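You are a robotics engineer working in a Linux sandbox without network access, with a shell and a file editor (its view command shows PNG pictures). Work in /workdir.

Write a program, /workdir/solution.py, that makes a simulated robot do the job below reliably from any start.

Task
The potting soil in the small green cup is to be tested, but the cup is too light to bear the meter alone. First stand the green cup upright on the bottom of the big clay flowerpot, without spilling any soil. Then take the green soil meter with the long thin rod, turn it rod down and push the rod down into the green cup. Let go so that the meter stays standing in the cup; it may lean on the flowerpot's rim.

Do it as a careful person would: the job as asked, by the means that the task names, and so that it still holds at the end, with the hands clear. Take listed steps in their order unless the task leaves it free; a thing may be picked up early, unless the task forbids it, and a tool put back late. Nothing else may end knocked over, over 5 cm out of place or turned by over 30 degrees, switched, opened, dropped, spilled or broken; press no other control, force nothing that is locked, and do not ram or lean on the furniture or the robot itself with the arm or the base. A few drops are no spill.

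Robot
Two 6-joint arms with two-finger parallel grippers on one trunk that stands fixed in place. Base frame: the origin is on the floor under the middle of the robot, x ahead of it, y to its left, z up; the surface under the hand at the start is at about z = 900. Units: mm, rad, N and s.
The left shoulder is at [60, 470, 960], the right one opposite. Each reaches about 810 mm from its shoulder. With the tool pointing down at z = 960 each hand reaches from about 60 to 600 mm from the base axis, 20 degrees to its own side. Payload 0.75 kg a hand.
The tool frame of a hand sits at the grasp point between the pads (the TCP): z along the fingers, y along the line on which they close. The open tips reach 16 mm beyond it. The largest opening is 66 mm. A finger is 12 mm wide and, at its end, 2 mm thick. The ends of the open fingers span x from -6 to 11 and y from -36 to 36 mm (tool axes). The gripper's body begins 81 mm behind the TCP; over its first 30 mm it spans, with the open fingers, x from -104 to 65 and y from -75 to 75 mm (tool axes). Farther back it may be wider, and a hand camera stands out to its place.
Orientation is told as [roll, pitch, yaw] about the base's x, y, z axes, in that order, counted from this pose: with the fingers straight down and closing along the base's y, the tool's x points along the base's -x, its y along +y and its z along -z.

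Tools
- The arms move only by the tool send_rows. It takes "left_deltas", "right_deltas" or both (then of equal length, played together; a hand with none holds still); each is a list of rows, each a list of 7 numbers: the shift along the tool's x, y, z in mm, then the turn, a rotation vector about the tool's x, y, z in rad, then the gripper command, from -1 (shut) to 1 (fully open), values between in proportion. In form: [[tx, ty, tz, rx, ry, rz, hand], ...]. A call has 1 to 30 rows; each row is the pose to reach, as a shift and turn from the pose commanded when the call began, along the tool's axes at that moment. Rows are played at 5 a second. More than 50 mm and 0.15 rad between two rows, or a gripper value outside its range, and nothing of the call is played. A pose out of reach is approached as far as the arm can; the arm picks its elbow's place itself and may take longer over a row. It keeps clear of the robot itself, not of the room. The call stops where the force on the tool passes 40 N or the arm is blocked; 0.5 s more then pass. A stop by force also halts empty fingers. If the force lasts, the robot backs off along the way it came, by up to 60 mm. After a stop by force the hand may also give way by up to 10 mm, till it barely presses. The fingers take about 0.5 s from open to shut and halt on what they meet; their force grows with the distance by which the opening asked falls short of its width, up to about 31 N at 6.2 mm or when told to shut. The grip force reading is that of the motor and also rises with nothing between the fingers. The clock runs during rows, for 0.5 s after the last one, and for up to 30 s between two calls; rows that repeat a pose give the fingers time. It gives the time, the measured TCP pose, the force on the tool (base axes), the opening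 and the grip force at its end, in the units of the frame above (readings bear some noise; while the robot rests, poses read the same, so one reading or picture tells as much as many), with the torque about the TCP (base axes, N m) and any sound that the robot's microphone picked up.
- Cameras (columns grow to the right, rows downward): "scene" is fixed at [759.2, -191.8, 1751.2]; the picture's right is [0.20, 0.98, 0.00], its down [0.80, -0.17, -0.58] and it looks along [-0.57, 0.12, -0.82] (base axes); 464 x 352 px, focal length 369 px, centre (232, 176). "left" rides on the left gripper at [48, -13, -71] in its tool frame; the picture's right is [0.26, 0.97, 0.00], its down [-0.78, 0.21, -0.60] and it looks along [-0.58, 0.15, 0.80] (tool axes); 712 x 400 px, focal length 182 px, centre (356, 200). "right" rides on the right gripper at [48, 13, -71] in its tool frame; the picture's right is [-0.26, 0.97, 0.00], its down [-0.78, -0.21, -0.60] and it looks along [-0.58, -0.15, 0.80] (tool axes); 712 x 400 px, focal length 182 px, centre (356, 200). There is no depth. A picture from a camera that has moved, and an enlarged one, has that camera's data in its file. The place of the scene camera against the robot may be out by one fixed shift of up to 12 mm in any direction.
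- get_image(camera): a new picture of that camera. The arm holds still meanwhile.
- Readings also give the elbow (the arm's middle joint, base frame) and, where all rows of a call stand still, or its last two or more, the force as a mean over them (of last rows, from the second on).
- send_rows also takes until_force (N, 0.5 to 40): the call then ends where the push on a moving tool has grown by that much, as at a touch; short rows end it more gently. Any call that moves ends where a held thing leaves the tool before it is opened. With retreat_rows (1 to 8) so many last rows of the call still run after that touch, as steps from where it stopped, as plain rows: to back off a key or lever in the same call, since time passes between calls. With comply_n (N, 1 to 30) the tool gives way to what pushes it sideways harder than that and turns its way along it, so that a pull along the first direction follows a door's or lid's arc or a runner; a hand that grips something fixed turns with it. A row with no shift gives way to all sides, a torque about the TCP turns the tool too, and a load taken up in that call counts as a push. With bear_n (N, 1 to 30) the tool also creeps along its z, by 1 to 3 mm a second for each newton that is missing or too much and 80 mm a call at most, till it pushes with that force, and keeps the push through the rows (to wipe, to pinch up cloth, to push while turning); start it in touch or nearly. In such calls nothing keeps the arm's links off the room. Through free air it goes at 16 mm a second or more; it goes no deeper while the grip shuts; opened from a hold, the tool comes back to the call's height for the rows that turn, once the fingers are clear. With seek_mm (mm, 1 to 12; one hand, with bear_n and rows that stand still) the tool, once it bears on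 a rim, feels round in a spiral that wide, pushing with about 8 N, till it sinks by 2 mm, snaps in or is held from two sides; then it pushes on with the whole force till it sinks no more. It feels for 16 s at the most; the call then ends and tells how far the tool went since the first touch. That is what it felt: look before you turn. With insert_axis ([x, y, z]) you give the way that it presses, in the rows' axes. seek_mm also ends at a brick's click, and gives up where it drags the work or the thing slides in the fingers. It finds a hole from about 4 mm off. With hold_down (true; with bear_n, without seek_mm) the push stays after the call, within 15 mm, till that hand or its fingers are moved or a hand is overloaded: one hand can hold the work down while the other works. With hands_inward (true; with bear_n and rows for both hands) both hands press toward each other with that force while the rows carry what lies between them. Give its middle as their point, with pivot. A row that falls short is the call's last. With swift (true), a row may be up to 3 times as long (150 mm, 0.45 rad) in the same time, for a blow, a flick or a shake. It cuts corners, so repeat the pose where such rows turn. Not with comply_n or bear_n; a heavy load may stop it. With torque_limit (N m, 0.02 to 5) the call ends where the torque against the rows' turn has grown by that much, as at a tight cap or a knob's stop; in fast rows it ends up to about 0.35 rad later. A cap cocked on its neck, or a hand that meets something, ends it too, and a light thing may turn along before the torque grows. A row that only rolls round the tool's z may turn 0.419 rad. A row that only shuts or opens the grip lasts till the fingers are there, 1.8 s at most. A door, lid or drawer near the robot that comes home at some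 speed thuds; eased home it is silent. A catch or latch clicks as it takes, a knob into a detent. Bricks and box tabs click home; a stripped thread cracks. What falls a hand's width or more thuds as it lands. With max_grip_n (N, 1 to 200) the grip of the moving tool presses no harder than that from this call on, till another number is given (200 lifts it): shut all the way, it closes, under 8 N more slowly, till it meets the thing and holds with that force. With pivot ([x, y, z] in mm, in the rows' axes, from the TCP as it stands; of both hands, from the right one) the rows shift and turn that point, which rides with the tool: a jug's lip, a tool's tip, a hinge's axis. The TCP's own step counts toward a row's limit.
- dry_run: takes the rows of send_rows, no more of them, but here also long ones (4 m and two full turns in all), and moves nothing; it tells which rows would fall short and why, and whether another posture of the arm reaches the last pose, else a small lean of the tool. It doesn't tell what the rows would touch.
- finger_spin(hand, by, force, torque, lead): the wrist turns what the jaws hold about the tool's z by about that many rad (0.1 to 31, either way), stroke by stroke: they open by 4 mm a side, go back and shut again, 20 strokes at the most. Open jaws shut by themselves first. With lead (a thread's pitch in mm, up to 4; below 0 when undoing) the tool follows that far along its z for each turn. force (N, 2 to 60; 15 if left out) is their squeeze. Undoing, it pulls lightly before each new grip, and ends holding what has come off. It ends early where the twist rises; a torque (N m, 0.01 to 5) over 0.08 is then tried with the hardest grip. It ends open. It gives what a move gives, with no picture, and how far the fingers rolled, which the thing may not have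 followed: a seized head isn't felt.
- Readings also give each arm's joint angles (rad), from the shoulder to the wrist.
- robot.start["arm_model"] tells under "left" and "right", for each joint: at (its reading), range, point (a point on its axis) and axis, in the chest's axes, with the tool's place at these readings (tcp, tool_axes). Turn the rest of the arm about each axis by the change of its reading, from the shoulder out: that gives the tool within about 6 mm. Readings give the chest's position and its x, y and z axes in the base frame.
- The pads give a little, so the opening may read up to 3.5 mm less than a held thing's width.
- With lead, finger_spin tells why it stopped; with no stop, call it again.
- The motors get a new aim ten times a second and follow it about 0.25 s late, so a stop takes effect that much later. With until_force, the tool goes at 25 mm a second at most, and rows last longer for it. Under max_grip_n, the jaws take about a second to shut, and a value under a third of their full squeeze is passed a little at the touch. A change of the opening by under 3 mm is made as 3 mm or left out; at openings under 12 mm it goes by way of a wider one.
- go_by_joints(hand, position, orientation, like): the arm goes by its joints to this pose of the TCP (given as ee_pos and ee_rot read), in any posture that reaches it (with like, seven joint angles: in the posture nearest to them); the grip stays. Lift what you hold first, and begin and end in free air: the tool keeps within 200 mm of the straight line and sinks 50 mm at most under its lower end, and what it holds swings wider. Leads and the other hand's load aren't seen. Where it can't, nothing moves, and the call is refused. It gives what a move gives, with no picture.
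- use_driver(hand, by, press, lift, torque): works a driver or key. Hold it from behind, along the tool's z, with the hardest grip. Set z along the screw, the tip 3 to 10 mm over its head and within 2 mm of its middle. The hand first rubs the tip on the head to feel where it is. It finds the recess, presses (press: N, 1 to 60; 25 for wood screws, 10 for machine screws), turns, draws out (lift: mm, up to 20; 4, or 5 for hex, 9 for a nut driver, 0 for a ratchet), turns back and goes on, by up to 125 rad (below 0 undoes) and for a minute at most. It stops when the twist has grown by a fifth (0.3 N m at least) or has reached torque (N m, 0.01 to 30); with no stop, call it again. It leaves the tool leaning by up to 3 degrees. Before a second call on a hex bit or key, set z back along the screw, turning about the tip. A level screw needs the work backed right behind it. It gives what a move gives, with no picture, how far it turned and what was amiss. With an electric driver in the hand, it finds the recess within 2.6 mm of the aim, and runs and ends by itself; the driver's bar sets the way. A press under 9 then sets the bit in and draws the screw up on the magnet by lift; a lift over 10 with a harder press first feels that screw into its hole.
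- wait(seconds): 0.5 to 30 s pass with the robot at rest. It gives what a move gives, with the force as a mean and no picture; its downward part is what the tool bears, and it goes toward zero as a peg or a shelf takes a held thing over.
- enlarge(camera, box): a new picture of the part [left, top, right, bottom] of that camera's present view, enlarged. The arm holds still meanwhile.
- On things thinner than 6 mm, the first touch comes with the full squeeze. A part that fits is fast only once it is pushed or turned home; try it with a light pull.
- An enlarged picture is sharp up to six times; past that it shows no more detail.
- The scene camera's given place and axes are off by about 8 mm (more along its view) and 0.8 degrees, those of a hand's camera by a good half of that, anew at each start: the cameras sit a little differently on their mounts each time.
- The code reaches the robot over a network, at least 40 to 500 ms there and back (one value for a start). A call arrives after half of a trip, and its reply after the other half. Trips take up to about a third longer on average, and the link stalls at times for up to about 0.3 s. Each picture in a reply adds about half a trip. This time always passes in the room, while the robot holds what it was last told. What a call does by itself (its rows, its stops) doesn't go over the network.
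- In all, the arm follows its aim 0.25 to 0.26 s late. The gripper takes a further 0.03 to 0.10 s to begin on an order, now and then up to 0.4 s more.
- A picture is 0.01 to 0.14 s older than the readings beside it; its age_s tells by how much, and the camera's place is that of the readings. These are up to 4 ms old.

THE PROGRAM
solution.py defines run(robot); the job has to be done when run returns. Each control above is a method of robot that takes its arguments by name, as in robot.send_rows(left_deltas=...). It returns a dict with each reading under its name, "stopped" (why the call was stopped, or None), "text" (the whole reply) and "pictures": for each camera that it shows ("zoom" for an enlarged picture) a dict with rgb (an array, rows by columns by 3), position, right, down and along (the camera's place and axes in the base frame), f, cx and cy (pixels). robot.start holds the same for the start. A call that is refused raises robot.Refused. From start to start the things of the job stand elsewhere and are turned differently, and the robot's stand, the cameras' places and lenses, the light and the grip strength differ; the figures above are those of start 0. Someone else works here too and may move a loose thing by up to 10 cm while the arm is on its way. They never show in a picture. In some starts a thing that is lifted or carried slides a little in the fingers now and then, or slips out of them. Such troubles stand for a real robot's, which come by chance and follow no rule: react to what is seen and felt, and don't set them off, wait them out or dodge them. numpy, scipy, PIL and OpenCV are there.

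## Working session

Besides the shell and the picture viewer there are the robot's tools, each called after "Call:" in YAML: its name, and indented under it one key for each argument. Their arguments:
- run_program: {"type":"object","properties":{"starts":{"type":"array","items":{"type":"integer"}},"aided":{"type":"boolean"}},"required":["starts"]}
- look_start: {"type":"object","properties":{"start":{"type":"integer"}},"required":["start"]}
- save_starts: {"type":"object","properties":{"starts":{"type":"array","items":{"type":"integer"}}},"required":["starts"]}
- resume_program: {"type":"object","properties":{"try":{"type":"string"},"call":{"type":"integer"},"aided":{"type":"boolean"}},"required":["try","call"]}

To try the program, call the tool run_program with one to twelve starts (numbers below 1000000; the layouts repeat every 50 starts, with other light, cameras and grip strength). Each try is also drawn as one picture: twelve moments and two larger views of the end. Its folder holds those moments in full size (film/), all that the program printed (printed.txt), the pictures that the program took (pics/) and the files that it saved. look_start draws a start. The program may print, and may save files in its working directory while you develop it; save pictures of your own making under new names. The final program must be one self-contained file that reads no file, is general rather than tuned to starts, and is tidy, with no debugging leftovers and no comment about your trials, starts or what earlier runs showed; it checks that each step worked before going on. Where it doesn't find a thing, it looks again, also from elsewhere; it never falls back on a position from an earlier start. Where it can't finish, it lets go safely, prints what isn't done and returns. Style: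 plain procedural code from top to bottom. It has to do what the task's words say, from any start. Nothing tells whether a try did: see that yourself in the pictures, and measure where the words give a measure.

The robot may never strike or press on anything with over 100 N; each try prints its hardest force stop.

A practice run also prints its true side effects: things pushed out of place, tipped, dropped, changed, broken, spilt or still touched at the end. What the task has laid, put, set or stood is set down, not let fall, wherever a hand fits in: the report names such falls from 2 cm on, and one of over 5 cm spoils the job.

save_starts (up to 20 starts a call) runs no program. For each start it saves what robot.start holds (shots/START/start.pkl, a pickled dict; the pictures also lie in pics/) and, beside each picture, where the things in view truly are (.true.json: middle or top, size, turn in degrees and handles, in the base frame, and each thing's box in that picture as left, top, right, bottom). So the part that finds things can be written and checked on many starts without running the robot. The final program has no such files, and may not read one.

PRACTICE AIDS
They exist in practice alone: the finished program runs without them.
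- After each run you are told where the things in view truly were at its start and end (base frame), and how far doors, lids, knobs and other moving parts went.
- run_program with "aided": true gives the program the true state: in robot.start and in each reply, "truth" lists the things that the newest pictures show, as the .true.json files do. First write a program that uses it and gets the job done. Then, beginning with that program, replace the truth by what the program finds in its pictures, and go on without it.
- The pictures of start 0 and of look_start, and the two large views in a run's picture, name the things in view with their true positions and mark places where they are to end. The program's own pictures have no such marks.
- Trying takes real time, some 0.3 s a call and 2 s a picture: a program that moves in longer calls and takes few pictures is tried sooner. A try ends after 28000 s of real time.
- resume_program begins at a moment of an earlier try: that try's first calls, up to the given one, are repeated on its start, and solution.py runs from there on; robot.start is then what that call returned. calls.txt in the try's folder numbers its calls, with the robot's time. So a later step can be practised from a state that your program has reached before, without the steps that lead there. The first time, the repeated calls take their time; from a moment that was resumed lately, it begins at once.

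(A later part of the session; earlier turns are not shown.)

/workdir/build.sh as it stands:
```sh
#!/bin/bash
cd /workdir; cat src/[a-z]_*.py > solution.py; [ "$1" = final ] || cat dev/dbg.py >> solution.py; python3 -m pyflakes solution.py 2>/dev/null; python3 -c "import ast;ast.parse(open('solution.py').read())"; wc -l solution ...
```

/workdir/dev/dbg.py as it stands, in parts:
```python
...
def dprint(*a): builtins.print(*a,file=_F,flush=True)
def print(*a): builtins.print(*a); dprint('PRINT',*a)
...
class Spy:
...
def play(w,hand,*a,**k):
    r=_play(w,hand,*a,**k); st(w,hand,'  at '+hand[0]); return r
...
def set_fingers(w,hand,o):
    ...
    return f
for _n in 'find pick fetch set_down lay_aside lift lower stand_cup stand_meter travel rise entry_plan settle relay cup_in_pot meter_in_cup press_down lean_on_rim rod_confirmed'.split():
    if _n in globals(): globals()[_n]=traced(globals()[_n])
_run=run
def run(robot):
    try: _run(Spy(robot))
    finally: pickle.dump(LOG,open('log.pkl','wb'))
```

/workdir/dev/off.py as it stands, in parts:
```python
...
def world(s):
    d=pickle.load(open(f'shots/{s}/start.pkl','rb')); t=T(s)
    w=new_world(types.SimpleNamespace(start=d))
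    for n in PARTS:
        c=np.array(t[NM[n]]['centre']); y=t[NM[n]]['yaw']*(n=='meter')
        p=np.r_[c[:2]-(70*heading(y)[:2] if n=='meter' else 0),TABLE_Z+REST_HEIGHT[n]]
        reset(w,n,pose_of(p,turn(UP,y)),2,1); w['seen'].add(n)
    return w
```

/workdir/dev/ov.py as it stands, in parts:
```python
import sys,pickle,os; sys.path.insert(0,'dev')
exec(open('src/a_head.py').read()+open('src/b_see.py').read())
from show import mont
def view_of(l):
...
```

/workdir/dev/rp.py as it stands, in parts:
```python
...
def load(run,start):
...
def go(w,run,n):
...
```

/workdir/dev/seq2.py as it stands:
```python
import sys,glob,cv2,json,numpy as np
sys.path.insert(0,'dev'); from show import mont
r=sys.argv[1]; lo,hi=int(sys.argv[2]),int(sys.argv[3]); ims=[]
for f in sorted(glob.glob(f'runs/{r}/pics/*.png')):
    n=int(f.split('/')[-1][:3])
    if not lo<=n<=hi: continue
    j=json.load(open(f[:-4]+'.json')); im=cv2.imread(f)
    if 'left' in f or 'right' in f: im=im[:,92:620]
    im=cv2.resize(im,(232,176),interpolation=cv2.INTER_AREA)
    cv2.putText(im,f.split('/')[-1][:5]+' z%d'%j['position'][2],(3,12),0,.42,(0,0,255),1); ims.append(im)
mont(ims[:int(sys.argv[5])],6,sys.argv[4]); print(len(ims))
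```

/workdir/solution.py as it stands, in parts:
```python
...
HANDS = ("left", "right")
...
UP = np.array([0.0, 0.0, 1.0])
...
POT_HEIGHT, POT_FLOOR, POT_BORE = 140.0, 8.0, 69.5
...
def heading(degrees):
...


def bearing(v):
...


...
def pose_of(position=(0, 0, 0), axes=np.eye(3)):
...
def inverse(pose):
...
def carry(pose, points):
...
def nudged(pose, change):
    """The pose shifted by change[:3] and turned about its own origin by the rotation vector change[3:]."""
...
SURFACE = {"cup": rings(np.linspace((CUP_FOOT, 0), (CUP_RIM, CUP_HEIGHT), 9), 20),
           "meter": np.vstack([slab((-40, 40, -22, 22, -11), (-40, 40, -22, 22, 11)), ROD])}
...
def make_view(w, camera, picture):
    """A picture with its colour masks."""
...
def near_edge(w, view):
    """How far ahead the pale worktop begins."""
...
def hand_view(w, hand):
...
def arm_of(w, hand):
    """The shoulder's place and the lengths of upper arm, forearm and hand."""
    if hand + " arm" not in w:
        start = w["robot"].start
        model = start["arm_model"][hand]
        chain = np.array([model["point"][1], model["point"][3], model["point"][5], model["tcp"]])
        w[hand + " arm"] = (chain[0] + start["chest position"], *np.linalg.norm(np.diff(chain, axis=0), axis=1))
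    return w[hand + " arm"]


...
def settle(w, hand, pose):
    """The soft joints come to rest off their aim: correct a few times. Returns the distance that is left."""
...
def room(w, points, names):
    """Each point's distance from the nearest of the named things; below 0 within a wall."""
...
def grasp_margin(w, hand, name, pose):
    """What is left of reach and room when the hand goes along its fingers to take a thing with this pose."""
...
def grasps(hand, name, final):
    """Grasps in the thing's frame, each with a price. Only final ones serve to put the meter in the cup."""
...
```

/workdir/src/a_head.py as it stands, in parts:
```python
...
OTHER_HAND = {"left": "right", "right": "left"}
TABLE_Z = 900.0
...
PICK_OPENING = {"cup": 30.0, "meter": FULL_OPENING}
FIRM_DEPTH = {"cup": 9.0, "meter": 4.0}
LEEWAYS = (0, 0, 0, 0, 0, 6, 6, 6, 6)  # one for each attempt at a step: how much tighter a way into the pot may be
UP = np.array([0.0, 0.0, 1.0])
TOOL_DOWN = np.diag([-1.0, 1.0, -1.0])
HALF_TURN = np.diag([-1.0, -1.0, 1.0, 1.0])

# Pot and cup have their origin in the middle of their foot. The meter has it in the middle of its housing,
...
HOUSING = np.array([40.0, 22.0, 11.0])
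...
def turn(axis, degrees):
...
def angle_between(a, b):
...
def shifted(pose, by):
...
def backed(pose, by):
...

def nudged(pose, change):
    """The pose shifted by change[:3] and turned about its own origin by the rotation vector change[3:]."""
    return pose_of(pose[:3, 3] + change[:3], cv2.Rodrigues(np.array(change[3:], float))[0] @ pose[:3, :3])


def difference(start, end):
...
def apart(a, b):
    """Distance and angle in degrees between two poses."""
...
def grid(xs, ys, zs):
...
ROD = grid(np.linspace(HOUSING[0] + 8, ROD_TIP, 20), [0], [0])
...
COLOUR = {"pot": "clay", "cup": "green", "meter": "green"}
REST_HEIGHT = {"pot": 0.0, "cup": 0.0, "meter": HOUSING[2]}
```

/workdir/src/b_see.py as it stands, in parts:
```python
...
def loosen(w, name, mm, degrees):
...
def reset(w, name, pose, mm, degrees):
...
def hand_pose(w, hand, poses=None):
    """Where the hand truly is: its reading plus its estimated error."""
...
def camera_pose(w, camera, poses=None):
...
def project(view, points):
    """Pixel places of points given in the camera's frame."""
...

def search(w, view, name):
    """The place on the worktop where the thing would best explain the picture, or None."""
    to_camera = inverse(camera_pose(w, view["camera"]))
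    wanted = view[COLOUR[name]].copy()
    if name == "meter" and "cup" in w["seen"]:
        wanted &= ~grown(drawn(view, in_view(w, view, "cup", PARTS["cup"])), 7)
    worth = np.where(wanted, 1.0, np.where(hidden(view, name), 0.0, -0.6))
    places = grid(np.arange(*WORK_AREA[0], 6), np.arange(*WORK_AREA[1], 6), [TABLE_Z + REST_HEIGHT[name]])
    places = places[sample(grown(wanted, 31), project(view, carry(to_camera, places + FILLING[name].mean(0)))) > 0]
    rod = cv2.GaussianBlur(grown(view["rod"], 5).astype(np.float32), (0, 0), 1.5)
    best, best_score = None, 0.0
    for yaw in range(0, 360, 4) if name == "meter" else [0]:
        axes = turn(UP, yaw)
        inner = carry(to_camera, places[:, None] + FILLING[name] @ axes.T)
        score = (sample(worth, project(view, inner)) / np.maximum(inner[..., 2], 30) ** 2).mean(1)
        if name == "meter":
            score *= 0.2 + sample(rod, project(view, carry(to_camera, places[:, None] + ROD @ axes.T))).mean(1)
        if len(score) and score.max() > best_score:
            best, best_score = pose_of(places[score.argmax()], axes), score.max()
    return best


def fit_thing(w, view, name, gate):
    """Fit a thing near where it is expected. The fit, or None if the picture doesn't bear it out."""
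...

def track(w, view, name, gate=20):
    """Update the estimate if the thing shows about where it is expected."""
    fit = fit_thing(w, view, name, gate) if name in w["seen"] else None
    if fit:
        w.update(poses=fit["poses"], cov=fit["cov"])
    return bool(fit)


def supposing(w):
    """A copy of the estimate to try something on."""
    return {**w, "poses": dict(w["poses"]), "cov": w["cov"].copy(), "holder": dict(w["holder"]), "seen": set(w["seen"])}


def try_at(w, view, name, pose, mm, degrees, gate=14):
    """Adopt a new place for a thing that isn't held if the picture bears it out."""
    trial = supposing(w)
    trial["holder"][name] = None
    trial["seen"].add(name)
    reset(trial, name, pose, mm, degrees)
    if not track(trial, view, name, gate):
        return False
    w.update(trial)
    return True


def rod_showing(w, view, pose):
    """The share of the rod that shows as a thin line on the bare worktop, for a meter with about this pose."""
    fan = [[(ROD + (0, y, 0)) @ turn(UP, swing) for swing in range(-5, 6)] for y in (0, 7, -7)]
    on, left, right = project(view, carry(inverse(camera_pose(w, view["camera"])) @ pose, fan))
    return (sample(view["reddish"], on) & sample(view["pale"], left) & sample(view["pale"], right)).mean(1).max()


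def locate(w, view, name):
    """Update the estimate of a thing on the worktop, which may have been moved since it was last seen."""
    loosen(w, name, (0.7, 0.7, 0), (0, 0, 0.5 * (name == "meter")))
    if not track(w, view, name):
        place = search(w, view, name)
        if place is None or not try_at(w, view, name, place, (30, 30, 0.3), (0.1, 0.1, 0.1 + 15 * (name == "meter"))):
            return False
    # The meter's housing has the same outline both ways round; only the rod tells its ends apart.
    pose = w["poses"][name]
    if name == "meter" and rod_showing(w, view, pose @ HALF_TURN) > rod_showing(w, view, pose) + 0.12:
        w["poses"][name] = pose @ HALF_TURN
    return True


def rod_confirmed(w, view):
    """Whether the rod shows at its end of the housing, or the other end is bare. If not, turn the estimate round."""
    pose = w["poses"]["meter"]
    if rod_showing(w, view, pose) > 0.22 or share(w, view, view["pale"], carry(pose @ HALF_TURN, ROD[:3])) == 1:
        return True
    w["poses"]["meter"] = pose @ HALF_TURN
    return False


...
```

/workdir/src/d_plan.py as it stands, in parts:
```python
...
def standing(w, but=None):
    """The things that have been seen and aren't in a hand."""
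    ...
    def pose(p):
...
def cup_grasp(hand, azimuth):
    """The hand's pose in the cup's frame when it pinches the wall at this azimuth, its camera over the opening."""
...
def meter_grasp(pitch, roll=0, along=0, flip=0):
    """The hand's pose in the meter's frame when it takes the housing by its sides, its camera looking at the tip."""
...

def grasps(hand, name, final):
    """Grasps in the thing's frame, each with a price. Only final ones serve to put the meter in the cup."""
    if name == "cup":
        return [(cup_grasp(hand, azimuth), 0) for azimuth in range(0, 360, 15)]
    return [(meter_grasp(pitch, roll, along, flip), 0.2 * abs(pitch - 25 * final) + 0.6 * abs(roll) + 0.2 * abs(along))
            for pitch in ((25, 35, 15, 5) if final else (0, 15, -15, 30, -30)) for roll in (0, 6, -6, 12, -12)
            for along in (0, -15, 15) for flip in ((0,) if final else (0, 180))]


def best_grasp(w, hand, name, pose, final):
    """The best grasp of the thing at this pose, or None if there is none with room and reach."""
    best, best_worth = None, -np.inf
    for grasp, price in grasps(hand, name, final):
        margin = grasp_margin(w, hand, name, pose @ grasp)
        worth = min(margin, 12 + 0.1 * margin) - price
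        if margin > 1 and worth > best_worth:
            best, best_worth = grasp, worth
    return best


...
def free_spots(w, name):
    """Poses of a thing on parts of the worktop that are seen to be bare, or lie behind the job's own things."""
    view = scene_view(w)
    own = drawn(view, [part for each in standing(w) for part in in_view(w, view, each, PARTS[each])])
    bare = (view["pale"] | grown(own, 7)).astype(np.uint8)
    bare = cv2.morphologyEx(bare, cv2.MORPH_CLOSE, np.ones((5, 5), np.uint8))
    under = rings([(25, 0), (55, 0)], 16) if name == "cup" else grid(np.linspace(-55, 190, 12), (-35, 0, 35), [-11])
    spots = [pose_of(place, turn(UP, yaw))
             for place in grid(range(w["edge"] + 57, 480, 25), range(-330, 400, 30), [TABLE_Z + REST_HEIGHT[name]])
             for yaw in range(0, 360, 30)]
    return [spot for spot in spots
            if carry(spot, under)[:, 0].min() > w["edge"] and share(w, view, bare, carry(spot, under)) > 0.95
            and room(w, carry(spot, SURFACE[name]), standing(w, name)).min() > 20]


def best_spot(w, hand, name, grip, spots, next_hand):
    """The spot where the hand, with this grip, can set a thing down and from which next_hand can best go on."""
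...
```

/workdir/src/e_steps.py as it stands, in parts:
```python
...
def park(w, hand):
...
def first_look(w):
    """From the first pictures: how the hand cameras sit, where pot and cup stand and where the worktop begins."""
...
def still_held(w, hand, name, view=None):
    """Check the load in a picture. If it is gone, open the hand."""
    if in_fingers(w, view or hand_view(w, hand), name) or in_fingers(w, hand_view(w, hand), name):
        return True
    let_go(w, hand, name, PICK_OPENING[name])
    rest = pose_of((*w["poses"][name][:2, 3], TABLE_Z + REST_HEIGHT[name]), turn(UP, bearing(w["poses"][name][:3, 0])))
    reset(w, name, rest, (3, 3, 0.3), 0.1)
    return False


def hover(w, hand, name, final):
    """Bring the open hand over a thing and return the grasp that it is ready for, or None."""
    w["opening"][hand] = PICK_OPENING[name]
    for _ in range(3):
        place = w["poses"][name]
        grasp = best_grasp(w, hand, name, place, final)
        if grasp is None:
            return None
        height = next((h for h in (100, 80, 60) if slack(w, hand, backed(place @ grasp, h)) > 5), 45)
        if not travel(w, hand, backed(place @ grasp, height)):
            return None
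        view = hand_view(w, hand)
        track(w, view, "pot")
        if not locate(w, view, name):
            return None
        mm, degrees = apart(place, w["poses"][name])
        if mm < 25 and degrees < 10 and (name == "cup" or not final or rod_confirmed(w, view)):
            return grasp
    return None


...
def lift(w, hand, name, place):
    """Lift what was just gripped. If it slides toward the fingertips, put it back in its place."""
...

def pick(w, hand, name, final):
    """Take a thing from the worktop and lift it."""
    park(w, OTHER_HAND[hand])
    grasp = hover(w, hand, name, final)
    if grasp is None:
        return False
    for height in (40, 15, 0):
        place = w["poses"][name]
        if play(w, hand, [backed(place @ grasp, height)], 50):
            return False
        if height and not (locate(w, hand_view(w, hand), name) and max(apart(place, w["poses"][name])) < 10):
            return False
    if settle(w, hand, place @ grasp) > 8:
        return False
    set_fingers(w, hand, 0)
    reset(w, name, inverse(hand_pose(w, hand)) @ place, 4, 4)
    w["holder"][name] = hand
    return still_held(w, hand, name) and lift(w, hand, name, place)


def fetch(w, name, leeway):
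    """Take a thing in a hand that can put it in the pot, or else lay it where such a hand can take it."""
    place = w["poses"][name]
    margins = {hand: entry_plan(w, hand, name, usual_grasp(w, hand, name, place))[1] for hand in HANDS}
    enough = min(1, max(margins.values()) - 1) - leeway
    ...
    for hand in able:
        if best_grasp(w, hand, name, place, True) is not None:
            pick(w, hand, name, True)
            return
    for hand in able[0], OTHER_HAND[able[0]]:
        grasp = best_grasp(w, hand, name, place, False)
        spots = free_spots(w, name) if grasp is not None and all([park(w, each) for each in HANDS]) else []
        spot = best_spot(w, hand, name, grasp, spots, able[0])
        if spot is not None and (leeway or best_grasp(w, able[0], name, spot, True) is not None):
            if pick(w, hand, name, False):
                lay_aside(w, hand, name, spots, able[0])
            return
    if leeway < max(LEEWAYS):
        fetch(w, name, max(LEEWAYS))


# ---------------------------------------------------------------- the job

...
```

View /workdir/dev/m.png

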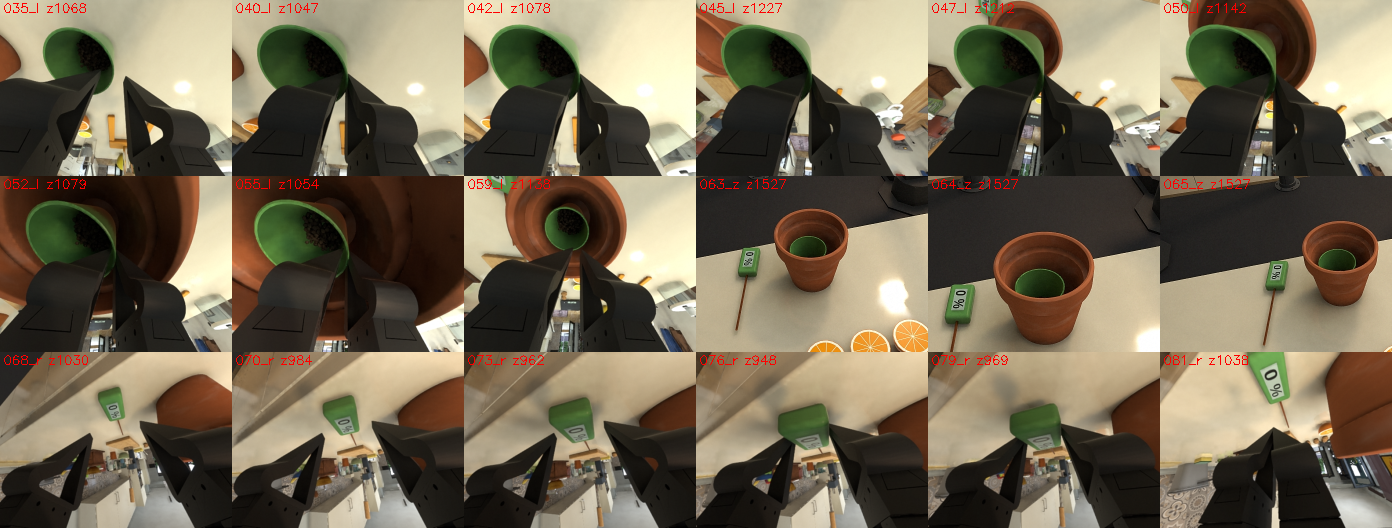

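View /workdir/dev/m40.png

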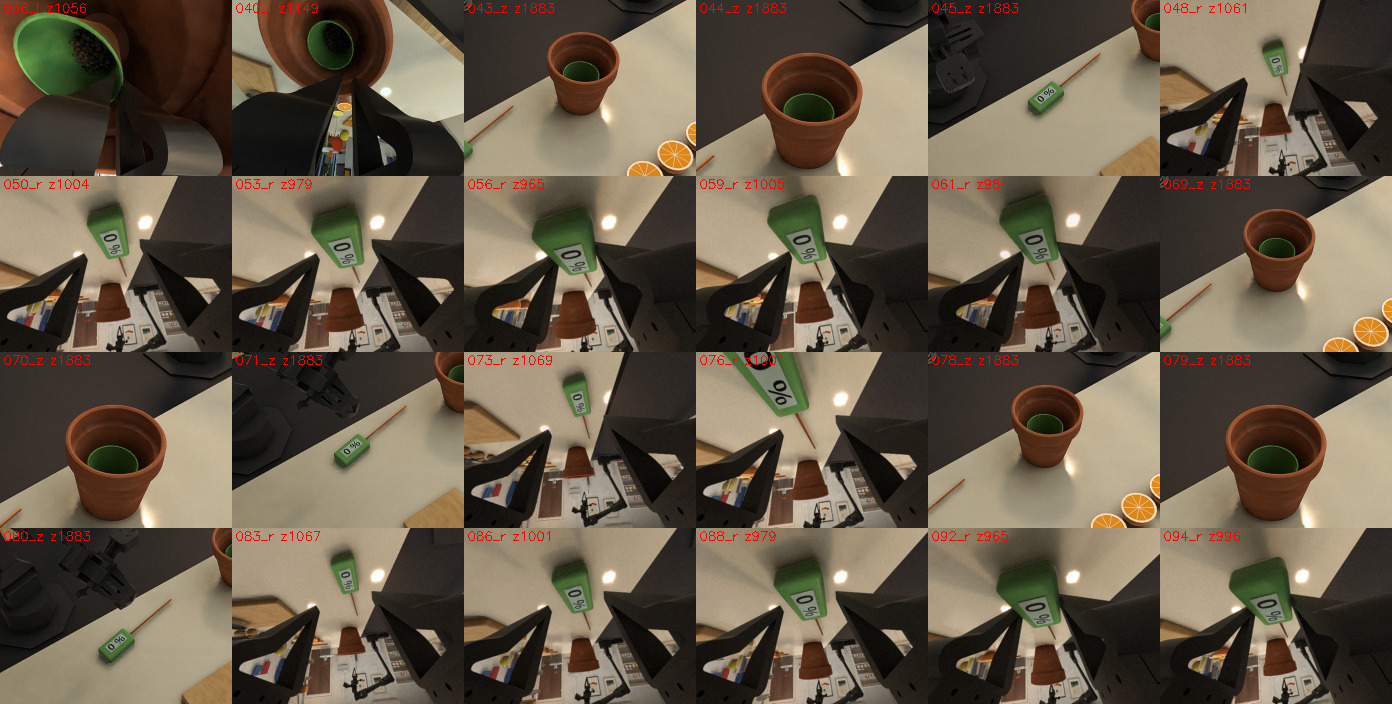

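```bash
cd /workdir && python3 dev/seq2.py 031_start918 82 100 dev/m48.png 12; python3 dev/seq2.py 031_start942 97 999 dev/m40.png 18; python3 - <<'E'
import cv2,numpy as np
cv2.imwrite('dev/m.png',np.vstack([cv2.imread('dev/m48.png'),cv2.imread('dev/m40.png')]))
E
```

```text
10
33
```

View /workdir/dev/m.png

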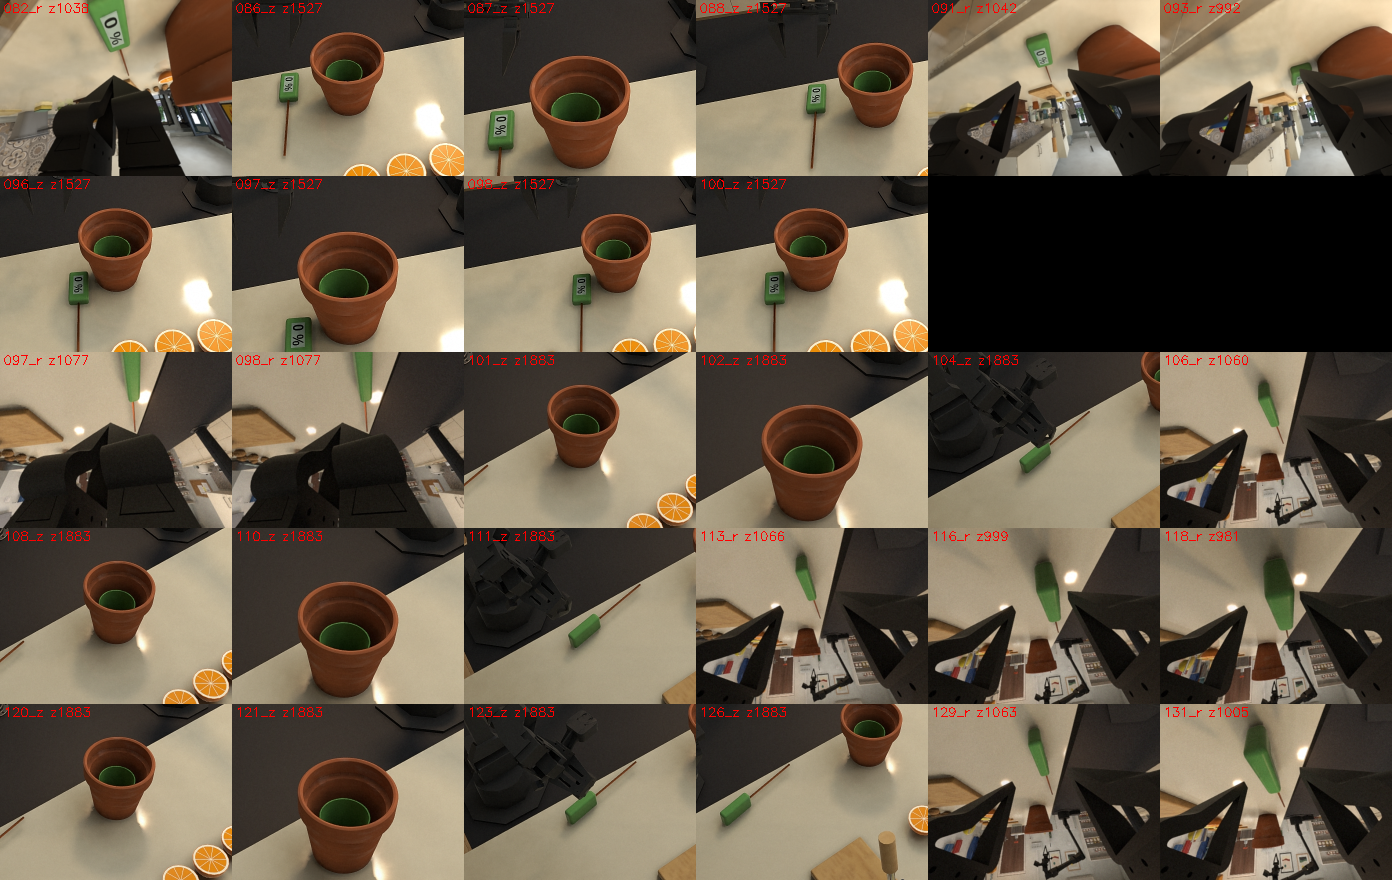

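```bash
cd /workdir && cp solution.py dev/solution_v3.py; ls shots | wc -l; cat > dev/t16.py <<'E'
exec(open('dev/off.py').read())
rng=np.random.default_rng(1); cases=[]; n=0
starts=[s for s in range(2000,2040)]
for s in starts:
    w=world(s); w['poses']['cup']=pose_of(w['poses']['pot'][:3,3]+POT_FLOOR*UP); p0=w['poses']['meter']
    w['edge']=near_edge(w,make_view(w,'scene',w['robot'].start['pictures']['scene']))
    for k in range(25):
        d=rng.uniform(50,100)*heading(rng.uniform(0,360)); p=nudged(p0,np.r_[d,0,0,rng.uniform(-.2,.2)])
        if room(w,carry(p,SURFACE['meter']),['pot']).min()<3 or p[0,3]<w['edge']+10: continue
        n+=1
        def any_grasp(final):
            return any(grasp_margin(w,h,'meter',p@g)>1 for h in HANDS[::-1] for g,_ in grasps(h,'meter',final))
        if not(any_grasp(False) or any_grasp(True)):
            l=carry(inverse(p),w['poses']['pot'][:3,3]); cases.append((s,p)); print(s,p[:2,3],round(bearing(p[:3,0])),'pot in meter frame',l[:2],flush=True)
print(len(cases),n); pickle.dump(cases,open('dev/tight.pkl','wb'))
E
time python3 dev/t16.py | tail -40
```

```text
161Traceback (most recent call last):
  File "/workdir/dev/t16.py", line 5, in <module>
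    w=world(s); w['poses']['cup']=pose_of(w['poses']['pot'][:3,3]+POT_FLOOR*UP); p0=w['poses']['meter']
  File "<string>", line 11, in world
KeyError: 'clay plant pot'

real	0m4.460s
user	0m4.395s
sys	0m0.141s
```

```bash
cd /workdir && python3 - <<'E'
s=open('dev/t16.py').read()
s=s.replace("""    w=world(s); w['poses']['cup']""","""    try: w=world(s)
    except KeyError: continue
    w['poses']['cup']""")
open('dev/t16.py','w').write(s)
E
time python3 dev/t16.py | tail -40
```

```text
2013 [247.2  53.6] -40 pot in meter frame [  1.1 120.1]
2018 [326.  -44.2] -18 pot in meter frame [-10.1 106.4]
2018 [325.5 -44.3] -18 pot in meter frame [ -9.4 106.8]
2018 [334.6 -53.5] -10 pot in meter frame [ -3.7 114.5]
2018 [291.  -30.2] -20 pot in meter frame [ 24.9 104.9]
2031 [ 403. -102.] -136 pot in meter frame [ -23.8 -105. ]
2032 [375.4  25.3] -12 pot in meter frame [-7.1 84. ]
2032 [445.2   6. ] -10 pot in meter frame [-76.4  91. ]
2032 [430.2  -9.8] -10 pot in meter frame [-64.9 108.9]
2032 [381.8  15.9] -16 pot in meter frame [-21.6  90.7]
2032 [332.7  20.8] -13 pot in meter frame [32.3 97.9]
2032 [361.4  27.3] 3 pot in meter frame [28.6 80.3]
2035 [ 573.3 -128.1] 77 pot in meter frame [195.  220.8]
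2035 [ 554.8 -125.2] 91 pot in meter frame [236.7 152.5]
2039 [333.4 -37.8] -76 pot in meter frame [-30. 101.]
15 907
real	0m15.901s
user	0m15.823s
sys	0m0.216s
```

```bash
cd /workdir && cat > dev/t17.py <<'E'
exec(open('dev/off.py').read())
cases=pickle.load(open('dev/tight.pkl','rb'))
cases.append((2018,pose_of((372,-33,911),turn(UP,-10))))
for s,p in cases:
    w=world(s); w['poses']['cup']=pose_of(w['poses']['pot'][:3,3]+POT_FLOOR*UP)
    out=[]
    for rolls in((0,6,-6,12,-12),(18,-18),(25,-25)):
        best=max((grasp_margin(w,h,'meter',p@meter_grasp(pi,r,a,f)),h[0],pi,r,a,f) for h in HANDS for pi in(0,15,-15,30,-30,45,-45,55,-55) for r in rolls for a in(0,15,-15,27,-27) for f in(0,180))
        out.append((round(float(best[0]),1),)+best[1:])
    print(s,carry(inverse(p),w['poses']['pot'][:3,3])[:2],*out)
E
time python3 dev/t17.py
```

```text
2013 [  1.1 120.1] (11.6, 'r', 55, 12, 27, 180) (16.6, 'r', 55, 18, 27, 180) (17.7, 'r', 55, 25, 27, 180)
2018 [-10.1 106.4] (8.0, 'r', 55, 12, 27, 180) (12.4, 'r', 55, 18, 27, 180) (14.4, 'r', 55, 25, 27, 180)
2018 [ -9.4 106.8] (7.8, 'r', 55, 12, 27, 180) (12.2, 'r', 55, 18, 27, 180) (14.4, 'r', 55, 25, 27, 180)
2018 [ -3.7 114.5] (5.5, 'r', 55, 12, -27, 0) (10.5, 'r', 55, 18, -27, 0) (15.9, 'r', 45, 25, 27, 180)
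2018 [ 24.9 104.9] (15.5, 'l', -45, -6, -27, 180) (13.2, 'l', 55, -18, -27, 0) (14.9, 'r', -30, 25, -27, 180)
2031 [ -23.8 -105. ] (5.1, 'r', 45, 12, 27, 180) (9.1, 'r', -30, -18, 27, 0) (14.3, 'r', -30, -25, 27, 0)
2032 [-7.1 84. ] (-5.9, 'r', 55, -6, -27, 0) (-6.1, 'r', 55, -18, -27, 0) (-6.1, 'r', -30, 25, 27, 0)
2032 [-76.4  91. ] (-6.2, 'r', 55, -6, 0, 0) (3.6, 'r', 0, 18, 15, 0) (17.5, 'r', 0, 25, 27, 0)
2032 [-64.9 108.9] (1.4, 'r', 0, 12, 27, 180) (16.1, 'r', 0, 18, 27, 0) (17.6, 'r', 15, 25, 15, 180)
2032 [-21.6  90.7] (-6.2, 'r', -30, 6, 15, 180) (-5.8, 'r', -15, 18, 27, 0) (2.0, 'r', -30, 25, 27, 0)
2032 [32.3 97.9] (17.9, 'l', 55, -12, -27, 0) (17.0, 'l', -45, 18, -27, 180) (17.0, 'r', 45, 25, -27, 0)
2032 [28.6 80.3] (4.7, 'r', -45, 0, -27, 180) (4.5, 'r', 55, -18, -27, 0) (5.0, 'r', 55, -25, -27, 0)
2035 [195.  220.8] (-11.0, 'r', -45, -12, -27, 180) (-3.2, 'r', -30, -18, -27, 180) (3.7, 'r', 30, -25, -27, 0)
2035 [236.7 152.5] (-7.5, 'r', 0, -12, 15, 180) (3.3, 'r', 0, -18, 27, 180) (16.2, 'r', 0, -25, 27, 0)
2039 [-30. 101.] (19.3, 'r', 55, 0, 27, 180) (18.7, 'r', 55, 18, 27, 180) (17.7, 'r', 55, 25, 27, 180)
2018 [-37.8  87.8] (-4.2, 'r', -30, 12, 15, 0) (5.8, 'r', -30, 18, 27, 0) (9.6, 'r', 30, 25, 27, 180)
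real	0m12.896s
user	0m12.927s
sys	0m0.156s
```

```bash
cd /workdir && python3 - <<'E'
def edit(p,*pairs):
    s=open(p).read()
    for a,b in pairs:
        assert s.count(a)==1,(p,a,s.count(a))
        s=s.replace(a,b)
    open(p,'w').write(s)
def between(p,a,b):
    s=open(p).read(); return s[s.index(a):s.index(b)]
edit('src/a_head.py',
('''LEEWAYS = (0, 0, 0, 0, 0, 6, 6, 6, 6)  #''','''LEEWAYS = (0,) * 6 + (6,) * 6  #'''),
('''REST_HEIGHT = {"pot": 0.0, "cup": 0.0, "meter": HOUSING[2]}
''','''
# The ways in which a thing can rest on the worktop, the usual one first.
LYING_FLAT, ON_ITS_SIDE = pose_of(HOUSING[2] * UP), pose_of(HOUSING[1] * UP, turn((1, 0, 0), 90))
RESTS = {"pot": [pose_of()], "cup": [pose_of()], "meter": [LYING_FLAT, ON_ITS_SIDE]}


def resting(pose, rest):
    """The pose of a thing that rests in this way on the worktop, under the given pose and turned as that is."""
    return pose_of((*pose[:2, 3], TABLE_Z), turn(UP, bearing(pose[:3, 0]))) @ rest


def rests_so(pose, rest):
    return angle_between(pose[2, :3], rest[2, :3]) < 45
'''))
edit('src/b_see.py',
('''def search(w, view, name):
    """The place on the worktop where the thing would best explain the picture, or None."""''',
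'''def search(w, view, name, rest):
    """The place on the worktop where the thing, resting in this way, would best explain the picture, or None."""'''),
('''[TABLE_Z + REST_HEIGHT[name]])
    places = places''','''[TABLE_Z + rest[2, 3]])
    places = places'''),
('''        axes = turn(UP, yaw)
        inner''','''        axes = turn(UP, yaw) @ rest[:3, :3]
        inner'''),
(between('src/b_see.py','def track(','def supposing('),'''def track(w, view, name, gate=20):
    """Update the estimate if the thing shows about where it is expected. Returns how many edge points fit, or 0."""
    fit = fit_thing(w, view, name, gate) if name in w["seen"] else None
    if not fit:
        return 0
    w.update(poses=fit["poses"], cov=fit["cov"])
    return fit["hits"]


'''),
('''    """Adopt a new place for a thing that isn't held if the picture bears it out."""''','''    """Adopt a new place for a thing that isn't held if the picture bears it out. Returns what track does."""'''),
('''    if not track(trial, view, name, gate):
        return False
    w.update(trial)
    return True
''','''    hits = track(trial, view, name, gate)
    if hits:
        w.update(trial)
    return hits
'''),
(between('src/b_see.py','def locate(','    # The meter\'s housing has'),'''def locate(w, view, name):
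    """Update the estimate of a thing on the worktop, which may have been moved since it was last seen."""
    loosen(w, name, (0.7, 0.7, 0), (0, 0, 0.5 * (name == "meter")))
    best, former = supposing(w), w["poses"][name]
    tracked = track(best, view, name)
    most = 1.3 * tracked
    for rest in RESTS[name]:
        if tracked and rests_so(former, rest):
            continue
        trial, place = supposing(w), resting(best["poses"][name], rest) if tracked else search(w, view, name, rest)
        if place is not None:
            hits = try_at(trial, view, name, place, (30, 30, 0.3), (0.1, 0.1, 0.1 + 15 * (name == "meter")))
            if hits > most:
                best, most = trial, 1.3 * hits
    if not most:
        return False
    w.update(best)
'''),
('''    pose = w["poses"][name]
    if name == "meter" and rod_showing(w, view, pose @ HALF_TURN) > rod_showing(w, view, pose) + 0.12:
        w["poses"][name] = pose @ HALF_TURN
''','''    pose = w["poses"][name]
    if name == "meter" and rod_showing(w, view, turned_round(pose)) > rod_showing(w, view, pose) + 0.12:
        w["poses"][name] = turned_round(pose)
'''),
('''carry(pose @ HALF_TURN, ROD[:3])) == 1:
        return True
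    w["poses"]["meter"] = pose @ HALF_TURN''','''carry(turned_round(pose), ROD[:3])) == 1:
        return True
    w["poses"]["meter"] = turned_round(pose)'''),
('''    on, left, right = project(view, carry(inverse(camera_pose(w, view["camera"])) @ pose, fan))
''','''    level = pose_of(pose[:3, 3], turn(UP, bearing(pose[:3, 0])))
    on, left, right = project(view, carry(inverse(camera_pose(w, view["camera"])) @ level, fan))
'''))
edit('src/a_head.py',('''HALF_TURN = np.diag([-1.0, -1.0, 1.0, 1.0])
''',''),
('''def nudged(pose, change):''','''def turned_round(pose):
    return pose_of(pose[:3, 3], turn(UP, 180) @ pose[:3, :3])


def nudged(pose, change):'''))
edit('src/d_plan.py',
(between('src/d_plan.py','def grasps(','        margin = grasp_margin(w, hand, name, pose @ grasp)'),'''def grasps(hand, name, purpose):
    """Grasps in the thing's frame, each with a price. The meter is taken to "use" it in the cup, to "move" it to a
    better place, to "drag" it by its rod, or the fingers go around its top to "tip" it off its narrow side."""
    if name == "cup":
        return [(cup_grasp(hand, azimuth), 0) for azimuth in range(0, 360, 15)]
    if purpose == "drag":
        return [(meter_grasp(pitch, 0, along, 180), 0.2 * abs(pitch) + 0.05 * along)
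                for pitch in (0, 15, -15, 30, -30) for along in range(70, 170, 15)]
    if purpose == "tip":
        return [(inverse(ON_ITS_SIDE) @ shifted(LYING_FLAT @ meter_grasp(pitch, 0, 0, flip), 32 * UP), 0.2 * abs(pitch))
                for pitch in (0, 15, -15, 30, -30) for flip in (0, 180)]
    final = purpose == "use"
    return [(meter_grasp(pitch, roll, along, flip), 0.2 * abs(pitch - 25 * final) + 0.6 * abs(roll) + 0.2 * abs(along))
            for pitch in ((25, 35, 15, 5) if final else (0, 15, -15, 30, -30)) for roll in (0, 6, -6, 12, -12)
            for along in (0, -15, 15) for flip in ((0,) if final else (0, 180))]


def best_grasp(w, hand, name, pose, purpose):
    """The best grasp of the thing at this pose, or None if there is none with room and reach."""
    best, best_worth = None, -np.inf
    for grasp, price in grasps(hand, name, purpose):
'''),
('''    spots = [pose_of(place, turn(UP, yaw))
             for place in grid(range(w["edge"] + 57, 480, 25), range(-330, 400, 30), [TABLE_Z + REST_HEIGHT[name]])
             for yaw in range(0, 360, 30)]''','''    spots = [pose_of(place, turn(UP, yaw)) @ RESTS[name][0] for yaw in range(0, 360, 30)
             for place in grid(range(w["edge"] + 57, 480, 25), range(-330, 400, 30), [TABLE_Z])]'''))
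edit('src/e_steps.py',
('''    rest = pose_of((*w["poses"][name][:2, 3], TABLE_Z + REST_HEIGHT[name]), turn(UP, bearing(w["poses"][name][:3, 0])))
    reset(w, name, rest, (3, 3, 0.3), 0.1)
''','''    reset(w, name, resting(w["poses"][name], RESTS[name][0]), (3, 3, 0.3), 0.1)
'''),
('def hover(w, hand, name, final):','def hover(w, hand, name, purpose):'),
('''        grasp = best_grasp(w, hand, name, place, final)
        if grasp is None:''','''        grasp = best_grasp(w, hand, name, place, purpose)
        if grasp is None:'''),
('(name == "cup" or not final or rod_confirmed(w, view))','(name == "cup" or purpose != "use" or rod_confirmed(w, view))'),
(between('src/e_steps.py','def pick(','def fetch('),'''def reach_for(w, hand, name, purpose):
    """Bring the open fingers around a thing on the worktop, and see on the way down that it stays where it is."""
    park(w, OTHER_HAND[hand])
    grasp = hover(w, hand, name, purpose)
    if grasp is None:
        return False
    for height in (40, 15, 0):
        place = w["poses"][name]
        if play(w, hand, [backed(place @ grasp, height)], 50):
            return False
        if height and not (locate(w, hand_view(w, hand), name) and max(apart(place, w["poses"][name])) < 10):
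            return False
    return settle(w, hand, place @ grasp) < 8


def pick(w, hand, name, purpose):
    """Take a thing from the worktop and lift it."""
    if not reach_for(w, hand, name, purpose):
        return False
    place = w["poses"][name]
    set_fingers(w, hand, 0)
    reset(w, name, inverse(hand_pose(w, hand)) @ place, 4, 4)
    w["holder"][name] = hand
    return still_held(w, hand, name) and lift(w, hand, name, place)


def tip_flat(w):
    """Push the meter off its narrow side onto a broad one, toward where there is more room."""
    able = [hand for hand in HANDS[::-1] if best_grasp(w, hand, "meter", w["poses"]["meter"], "tip") is not None]
    if not able or not reach_for(w, able[0], "meter", "tip"):
        return
    hand, here, place = able[0], hand_pose(w, able[0]), w["poses"]["meter"]

    def fallen(side):
        return resting(shifted(place, (HOUSING[1] + HOUSING[2]) * side), LYING_FLAT)

    def margin(side):
        surface = carry(fallen(side), SURFACE["meter"])
        return min(grasp_margin(w, hand, "meter", shifted(here, 48 * side)), fallen(side)[0, 3] - w["edge"] - 30,
                   room(w, surface, standing(w, "meter")).min())

    side = max(place[:3, 2], -place[:3, 2], key=margin)
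    if margin(side) > -3:
        play(w, hand, [shifted(here, 22 * side), shifted(here, 48 * side + 10 * UP)], 30)
        reset(w, "meter", fallen(side), (6, 6, 0.3), (0.1, 0.1, 4))


def drag_clear(w, next_hand):
    """Slide the meter along the worktop by its rod, to where next_hand has room to take it by its housing."""
    place, walls = w["poses"]["meter"], standing(w, "meter")

    def way_to(spot):
        return [nudged(place, part * difference(place, spot)) for part in np.linspace(0, 1, 7)]

    def keeps_clear(spot):
        gaps = [room(w, carry(pose, SURFACE["meter"]), walls).min() for pose in way_to(spot)]
        return min(gaps) > min(gaps[0] - 1, 10)

    if not all([park(w, hand) for hand in HANDS]):
        return
    spots = [spot for spot in free_spots(w, "meter") if sum(apart(place, spot)) < 160 and keeps_clear(spot)]
    for hand in next_hand, OTHER_HAND[next_hand]:
        if spots and reach_for(w, hand, "meter", "drag"):
            if apart(place, w["poses"]["meter"])[0] > 15:
                return
            grip = inverse(w["poses"]["meter"]) @ hand_pose(w, hand)
            spots = [spot for spot in spots
                     if min(grasp_margin(w, hand, "meter", pose @ grip) for pose in way_to(spot)[1:]) > 0]
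            spot = best_spot(w, hand, "meter", grip, spots, next_hand)
            if spot is not None:
                set_fingers(w, hand, 0)
                play(w, hand, [shifted(pose @ grip, 3 * UP) for pose in way_to(spot)] + [spot @ grip], 40)
                set_fingers(w, hand, PICK_OPENING["meter"])
                reset(w, "meter", spot, (8, 8, 0.3), (0.1, 0.1, 5))
            return


'''),
('''        if best_grasp(w, hand, name, place, True) is not None:
            pick(w, hand, name, True)''','''        if best_grasp(w, hand, name, place, "use") is not None:
            pick(w, hand, name, "use")'''),
('best_grasp(w, hand, name, place, False)','best_grasp(w, hand, name, place, "move")'),
('best_grasp(w, able[0], name, spot, True)','best_grasp(w, able[0], name, spot, "use")'),
('pick(w, hand, name, False)','pick(w, hand, name, "move")'),
('''        fetch(w, name, max(LEEWAYS))
''','''        fetch(w, name, max(LEEWAYS))
    elif name == "meter":
        drag_clear(w, able[0])
'''),
('''        fetch(w, name, leeway)
''','''        if name == "meter" and rests_so(w["poses"][name], ON_ITS_SIDE):
            tip_flat(w)
        else:
            fetch(w, name, leeway)
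'''))
E
sed -i 's/TABLE_Z+REST_HEIGHT\[n\]/TABLE_Z+RESTS[n][0][2,3]/' dev/off.py; sed -i "s/'find pick /'find reach_for tip_flat drag_clear hover pick /" dev/dbg.py; ./build.sh final; awk 'length>120' solution.py; grep -n "REST_HEIGHT\|HALF_TURN" solution.py
cat > dev/t18.py <<'E'
exec(open('dev/rp.py').read().split("if __name__")[0])
_t=track
def track(w,v,n,g=20):
    h=_t(w,v,n,g)
    if n=='meter': print('  ','side' if rests_so(w['poses'][n],ON_ITS_SIDE) else 'flat',h,end='')
    return h
run='031_start942'; w=load(run,942); first_look(w)
for n in '001_zoom 045_zoom 048_right 050_right 053_right 071_zoom 073_right 076_right 080_zoom 083_right 086_right 088_right 104_zoom 106_right 111_zoom 113_right 116_right 118_right 123_zoom 126_zoom 129_right 131_right 135_zoom 138_right 140_right'.split():
    v=go(w,run,n); t=time.time(); print(n,end='')
    if n in('048_right','073_right','083_right','106_right','113_right','129_right','138_right'): track(w,v,'pot')
    ok=locate(w,v,'meter'); p=w['poses']['meter']
    print(' =>',ok,p[:3,3].round(),round(bearing(p[:3,0])),'%.1fs'%(time.time()-t))
E
```

```text
1365 solution.py
```

Call:
save_starts:
  starts: [942,918]

```text
shots/942: start.pkl, pics/000_scene.true.json, pics/000_right.true.json, pics/000_left.true.json
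shots/918: start.pkl, pics/000_scene.true.json, pics/000_right.true.json, pics/000_left.true.json
```

```bash
cd /workdir && python3 dev/t18.py
```

```text
001_zoom   flat 0   flat 151   side 0 => True [ 286. -302.  911.] 101 0.3s
045_zoom   flat 148   side 0 => True [ 287. -301.  911.] 101 0.0s
048_right   flat 208   side 0 => True [ 286. -301.  911.] 101 0.1s
050_right   flat 274   side 0 => True [ 286. -301.  911.] 101 0.1s
053_right   flat 304   side 0 => True [ 286. -301.  911.] 101 0.1s
071_zoom   flat 153   side 0 => True [ 293. -299.  911.] 101 0.0s
073_right   flat 222   side 0 => True [ 293. -299.  911.] 102 0.1s
076_right   flat 0   flat 337   side 0 => True [ 323. -354.  911.] 102 0.2s
080_zoom   flat 155   side 0 => True [ 320. -356.  911.] 102 0.0s
083_right   flat 215   side 0 => True [ 320. -357.  911.] 102 0.1s
086_right   flat 265   side 0 => True [ 320. -357.  911.] 101 0.1s
088_right   flat 304   side 0 => True [ 320. -357.  911.] 101 0.1s
104_zoom   flat 0   flat 69   side 129 => True [ 280. -362.  922.] 102 0.3s
106_right   side 150   flat 0 => True [ 280. -362.  922.] 102 0.1s
111_zoom   side 159   flat 0 => True [ 279. -362.  922.] 102 0.0s
113_right   side 152   flat 0 => True [ 279. -362.  922.] 102 0.1s
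116_right   side 297   flat 77 => True [ 279. -362.  922.] 102 0.1s
118_right   side 349   flat 98 => True [ 279. -362.  922.] 102 0.1s
123_zoom   side 140   flat 0 => True [ 279. -362.  922.] 102 0.0s
126_zoom   side 154   flat 0 => True [ 279. -362.  922.] 102 0.0s
129_right   side 197   flat 0 => True [ 279. -362.  922.] 102 0.1s
131_right   side 205   flat 0 => True [ 279. -362.  922.] 102 0.1s
135_zoom   side 158   flat 0 => True [ 279. -362.  922.] 102 0.0s
138_right   side 157   flat 0 => True [ 278. -362.  922.] 102 0.1s
140_right   side 197   flat 0 => True [ 278. -362.  922.] 102 0.1s
```

```bash
cd /workdir && cat > dev/t19.py <<'E'
exec(open('dev/rp.py').read().split("if __name__")[0])
import ov
n=bad=0
for d in sorted(glob.glob('runs/01[2-5]*_*')+glob.glob('runs/022*_*')):
    try: L=pickle.load(open(d+'/log.pkl','rb'))
    except Exception: continue
    for l in L:
        w=l.get('after'); b=l['before']
        if not w or 'meter' not in w['seen'] or w['holder'].get('meter') or b['holder'].get('meter'): continue
        p=w['poses']['meter']
        if abs(p[2,3]-911)>5 or np.allclose(p,b['poses']['meter']): continue
        v=ov.view_of(l)
        if fit_thing(w,v,'meter',6) is None: continue
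        for fresh in(0,1):
            if fresh and n%3: continue
            t=supposing(b)
            if fresh: t['seen'].discard('meter')
            ok=locate(t,v,'meter'); n+=not fresh
            if ok and (apart(t['poses']['meter'],p)[0]>15 or apart(t['poses']['meter'],p)[1]>15): bad+=1; print(d,l['n'],l['camera'],fresh,np.round(apart(t['poses']['meter'],p)),t['poses']['meter'][2,3].round())
print(n,bad)
E
timeout 550 python3 dev/t19.py | tail -25; grep -c . runs/031_start942/calls.txt; sed -n '78,90p' runs/031_start942/calls.txt | tr '\n' ';'; echo; sed -n '76,86p' runs/031_start918/calls.txt | tr '\n' ';'
```

```text
runs/012_start15 9 left 1 [60. 86.] 911.0
runs/012_start15 35 right 1 [25. 91.] 911.0
runs/012_start15 59 scene 1 [  2. 180.] 911.0
runs/012_start32 46 left 1 [30. 89.] 911.0
runs/012_start7 2 scene 1 [  1. 180.] 911.0
runs/013_start12 22 left 1 [23. 90.] 911.0
runs/013_start12 32 scene 1 [ 15. 180.] 922.0
runs/013_start16 2 scene 1 [  1. 180.] 911.0
runs/013_start17 20 left 1 [19. 91.] 911.0
runs/013_start19 31 scene 1 [25. 90.] 911.0
runs/014_start25 29 left 1 [  7. 179.] 911.0
runs/014_start34 33 scene 1 [  2. 180.] 911.0
runs/015_start50 42 scene 1 [  4. 180.] 911.0
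runs/022_start3014 20 left 1 [  4. 177.] 911.0
556 14
134
78 124.0 s get_image;79 124.7 s get_image;80 127.2 s send_rows;81 129.4 s send_rows;82 129.8 s enlarge;83 130.4 s enlarge;84 131.2 s enlarge;85 134.0 s send_rows;86 134.4 s get_image;87 137.2 s send_rows;88 137.6 s enlarge;89 138.2 s enlarge;90 138.9 s enlarge;
76 111.5 s get_image;77 115.1 s send_rows;78 115.5 s enlarge;79 116.0 s enlarge;80 116.6 s enlarge;81 119.0 s send_rows;82 119.3 s enlarge;83 119.9 s enlarge;84 120.6 s enlarge;85 121.9 s enlarge;86 122.4 s enlarge;
```

```bash
cd /workdir && python3 - <<'E'
import pickle
s=open('dev/dbg.py').read()
if 'RESUME' not in s:
    s=s.replace('''def run(robot):
    try: _run(Spy(robot))''','''def resumed(robot):  # RESUME
    spy=Spy(robot); st0=dict(robot.start)
    if len(st0.get('pictures') or {})<3 or 'arm_model' not in st0:
        dprint('keys',list(st0))
        for h in HANDS: spy.send_rows(**{h+'_deltas':[[0,0,0,0,0,0,1]]*3})
        pics={}
        for c in('scene','left','right'):
            r=spy.get_image(camera=c); pics[c]=r['pictures'][c]; st0.update(r)
        st0['pictures']=pics
        for k,v in ARM.items(): st0.setdefault(k,v)
        spy.start=st0
    return spy
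def run(robot):
    try: _run(resumed(robot))''')
    open('dev/dbg.py','w').write(s)
for n in(942,918):
    d=pickle.load(open(f'shots/{n}/start.pkl','rb')); print(n,d['arm_model']['right']['point'][1],d['chest position'])
E
cat > dev/arm.sh <<'E'
./build.sh; python3 - <<F >> solution.py
import pickle,numpy as np
d=pickle.load(open('shots/$1/start.pkl','rb'))
print('ARM=',repr({'arm_model':{h:{k:np.array(d['arm_model'][h][k]).tolist() for k in('point','tcp')} for h in('left','right')},'chest position':np.array(d['chest position']).tolist()}))
F
E
bash dev/arm.sh 942
```

```text
942 [60.0, -470.0, 0.0] [0.0, -0.0, 960.1]
918 [60.0, -470.0, 0.0] [0.0, 0.0, 959.9]
1448 solution.py
```

Call:
resume_program:
  try: "031_start942"
  call: 81

```text
start 942: the program ran to its end; ended at 376 s after 160 calls; force stops 0; side effects: none; picture: runs/033_start942/film.png
truly, at the start (base frame, mm): soil cup middle [348.0, 301.0, 943.0], turned -52.0 degrees; clay pot top [319.0, 22.0, 908.0], turned 163.0 degrees; soil moisture meter middle [274.0, -227.0, 911.0], turned 101.0 degrees; soil cup top [348.0, 301.0, 904.0], turned -52.0 degrees; clay plant pot middle [319.0, 22.0, 970.0], turned 163.0 degrees; orange half middle [570.0, -20.0, 918.0], turned -90.0 degrees; orange half middle [570.0, 65.0, 918.0], turned -90.0 degrees; orange half middle [570.0, 150.0, 918.0], turned -90.0 degrees; lemon half middle [660.0, 65.0, 914.0], turned -90.0 degrees; lemon half middle [660.0, 150.0, 914.0], turned -90.0 degrees
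truly, at the end (base frame, mm): soil cup middle [324.0, 15.0, 951.0], turned -23.0 degrees; soil moisture meter middle [392.0, -249.0, 922.0], turned 107.0 degrees; coffee mill crank middle [640.0, -568.0, 1109.0], turned to -0.0 degrees (shut 0.0, open 360.0); vacuum release key middle [605.0, 550.0, 1017.0], slid to -0.0 (shut 0.0, open 3.0); vacuum pump knob middle [620.0, 590.0, 1077.0], slid to -0.0 (shut 0.0, open 30.0); vacuum jar lid middle [616.0, 591.0, 1011.0], turned to 0.0 degrees (shut 0.0, open 100.0); coffee mill drawer middle [615.0, -510.0, 931.0], slid to 0.0 (shut 0.0, open 75.0); hand coffee mill middle [640.0, -510.0, 986.0], turned -90.0 degrees; vacuum storage jar middle [626.0, 590.0, 951.0], turned -90.0 degrees; washed lettuce heart middle [618.0, -689.0, 921.0], turned -90.0 degrees; citrus press ram middle [700.0, 330.0, 1191.0], slid to 0.0 (shut 0.0, open 90.0); sponge middle [500.0, -800.0, 916.0]; nut cracker lever middle [694.0, -260.0, 1152.0], turned to 0.1 degrees (shut 0.0, open 90.0)
truly, parts that move: coffee mill drawer slides from 0 (shut) to 75 (open) mm: 0 at the start, 0 to 0 on the way, 0 at the end; nut cracker lever turns from 0 (shut) to 90 (open) degrees: 0.1 at the start, 0.1 to 0.1 on the way, 0.1 at the end; vacuum jar lid turns from 0 (shut) to 100 (open) degrees: 0 at the start, 0 to 0 on the way, 0 at the end; nut cracker ram slides from 0 (shut) to 47 (open) mm: 0.1 at the start, 0.1 to 0.1 on the way, 0.1 at the end; vacuum release key slides from 0 (shut) to 3 (open) mm: -0 at the start, -0 to -0 on the way, -0 at the end; vacuum pump knob slides from 0 (shut) to 30 (open) mm: -0 at the start, -0 to -0 on the way, -0 at the end; citrus press ram slides from 0 (shut) to 90 (open) mm: 0 at the start, 0 to 0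 on the way, 0 at the end; citrus press lever turns from 0 (shut) to 95 (open) degrees: 0 at the start, 0 to 0 on the way, 0 at the end
Not done: the cup is in the flowerpot, but the meter wasn't seen to stand in it
```

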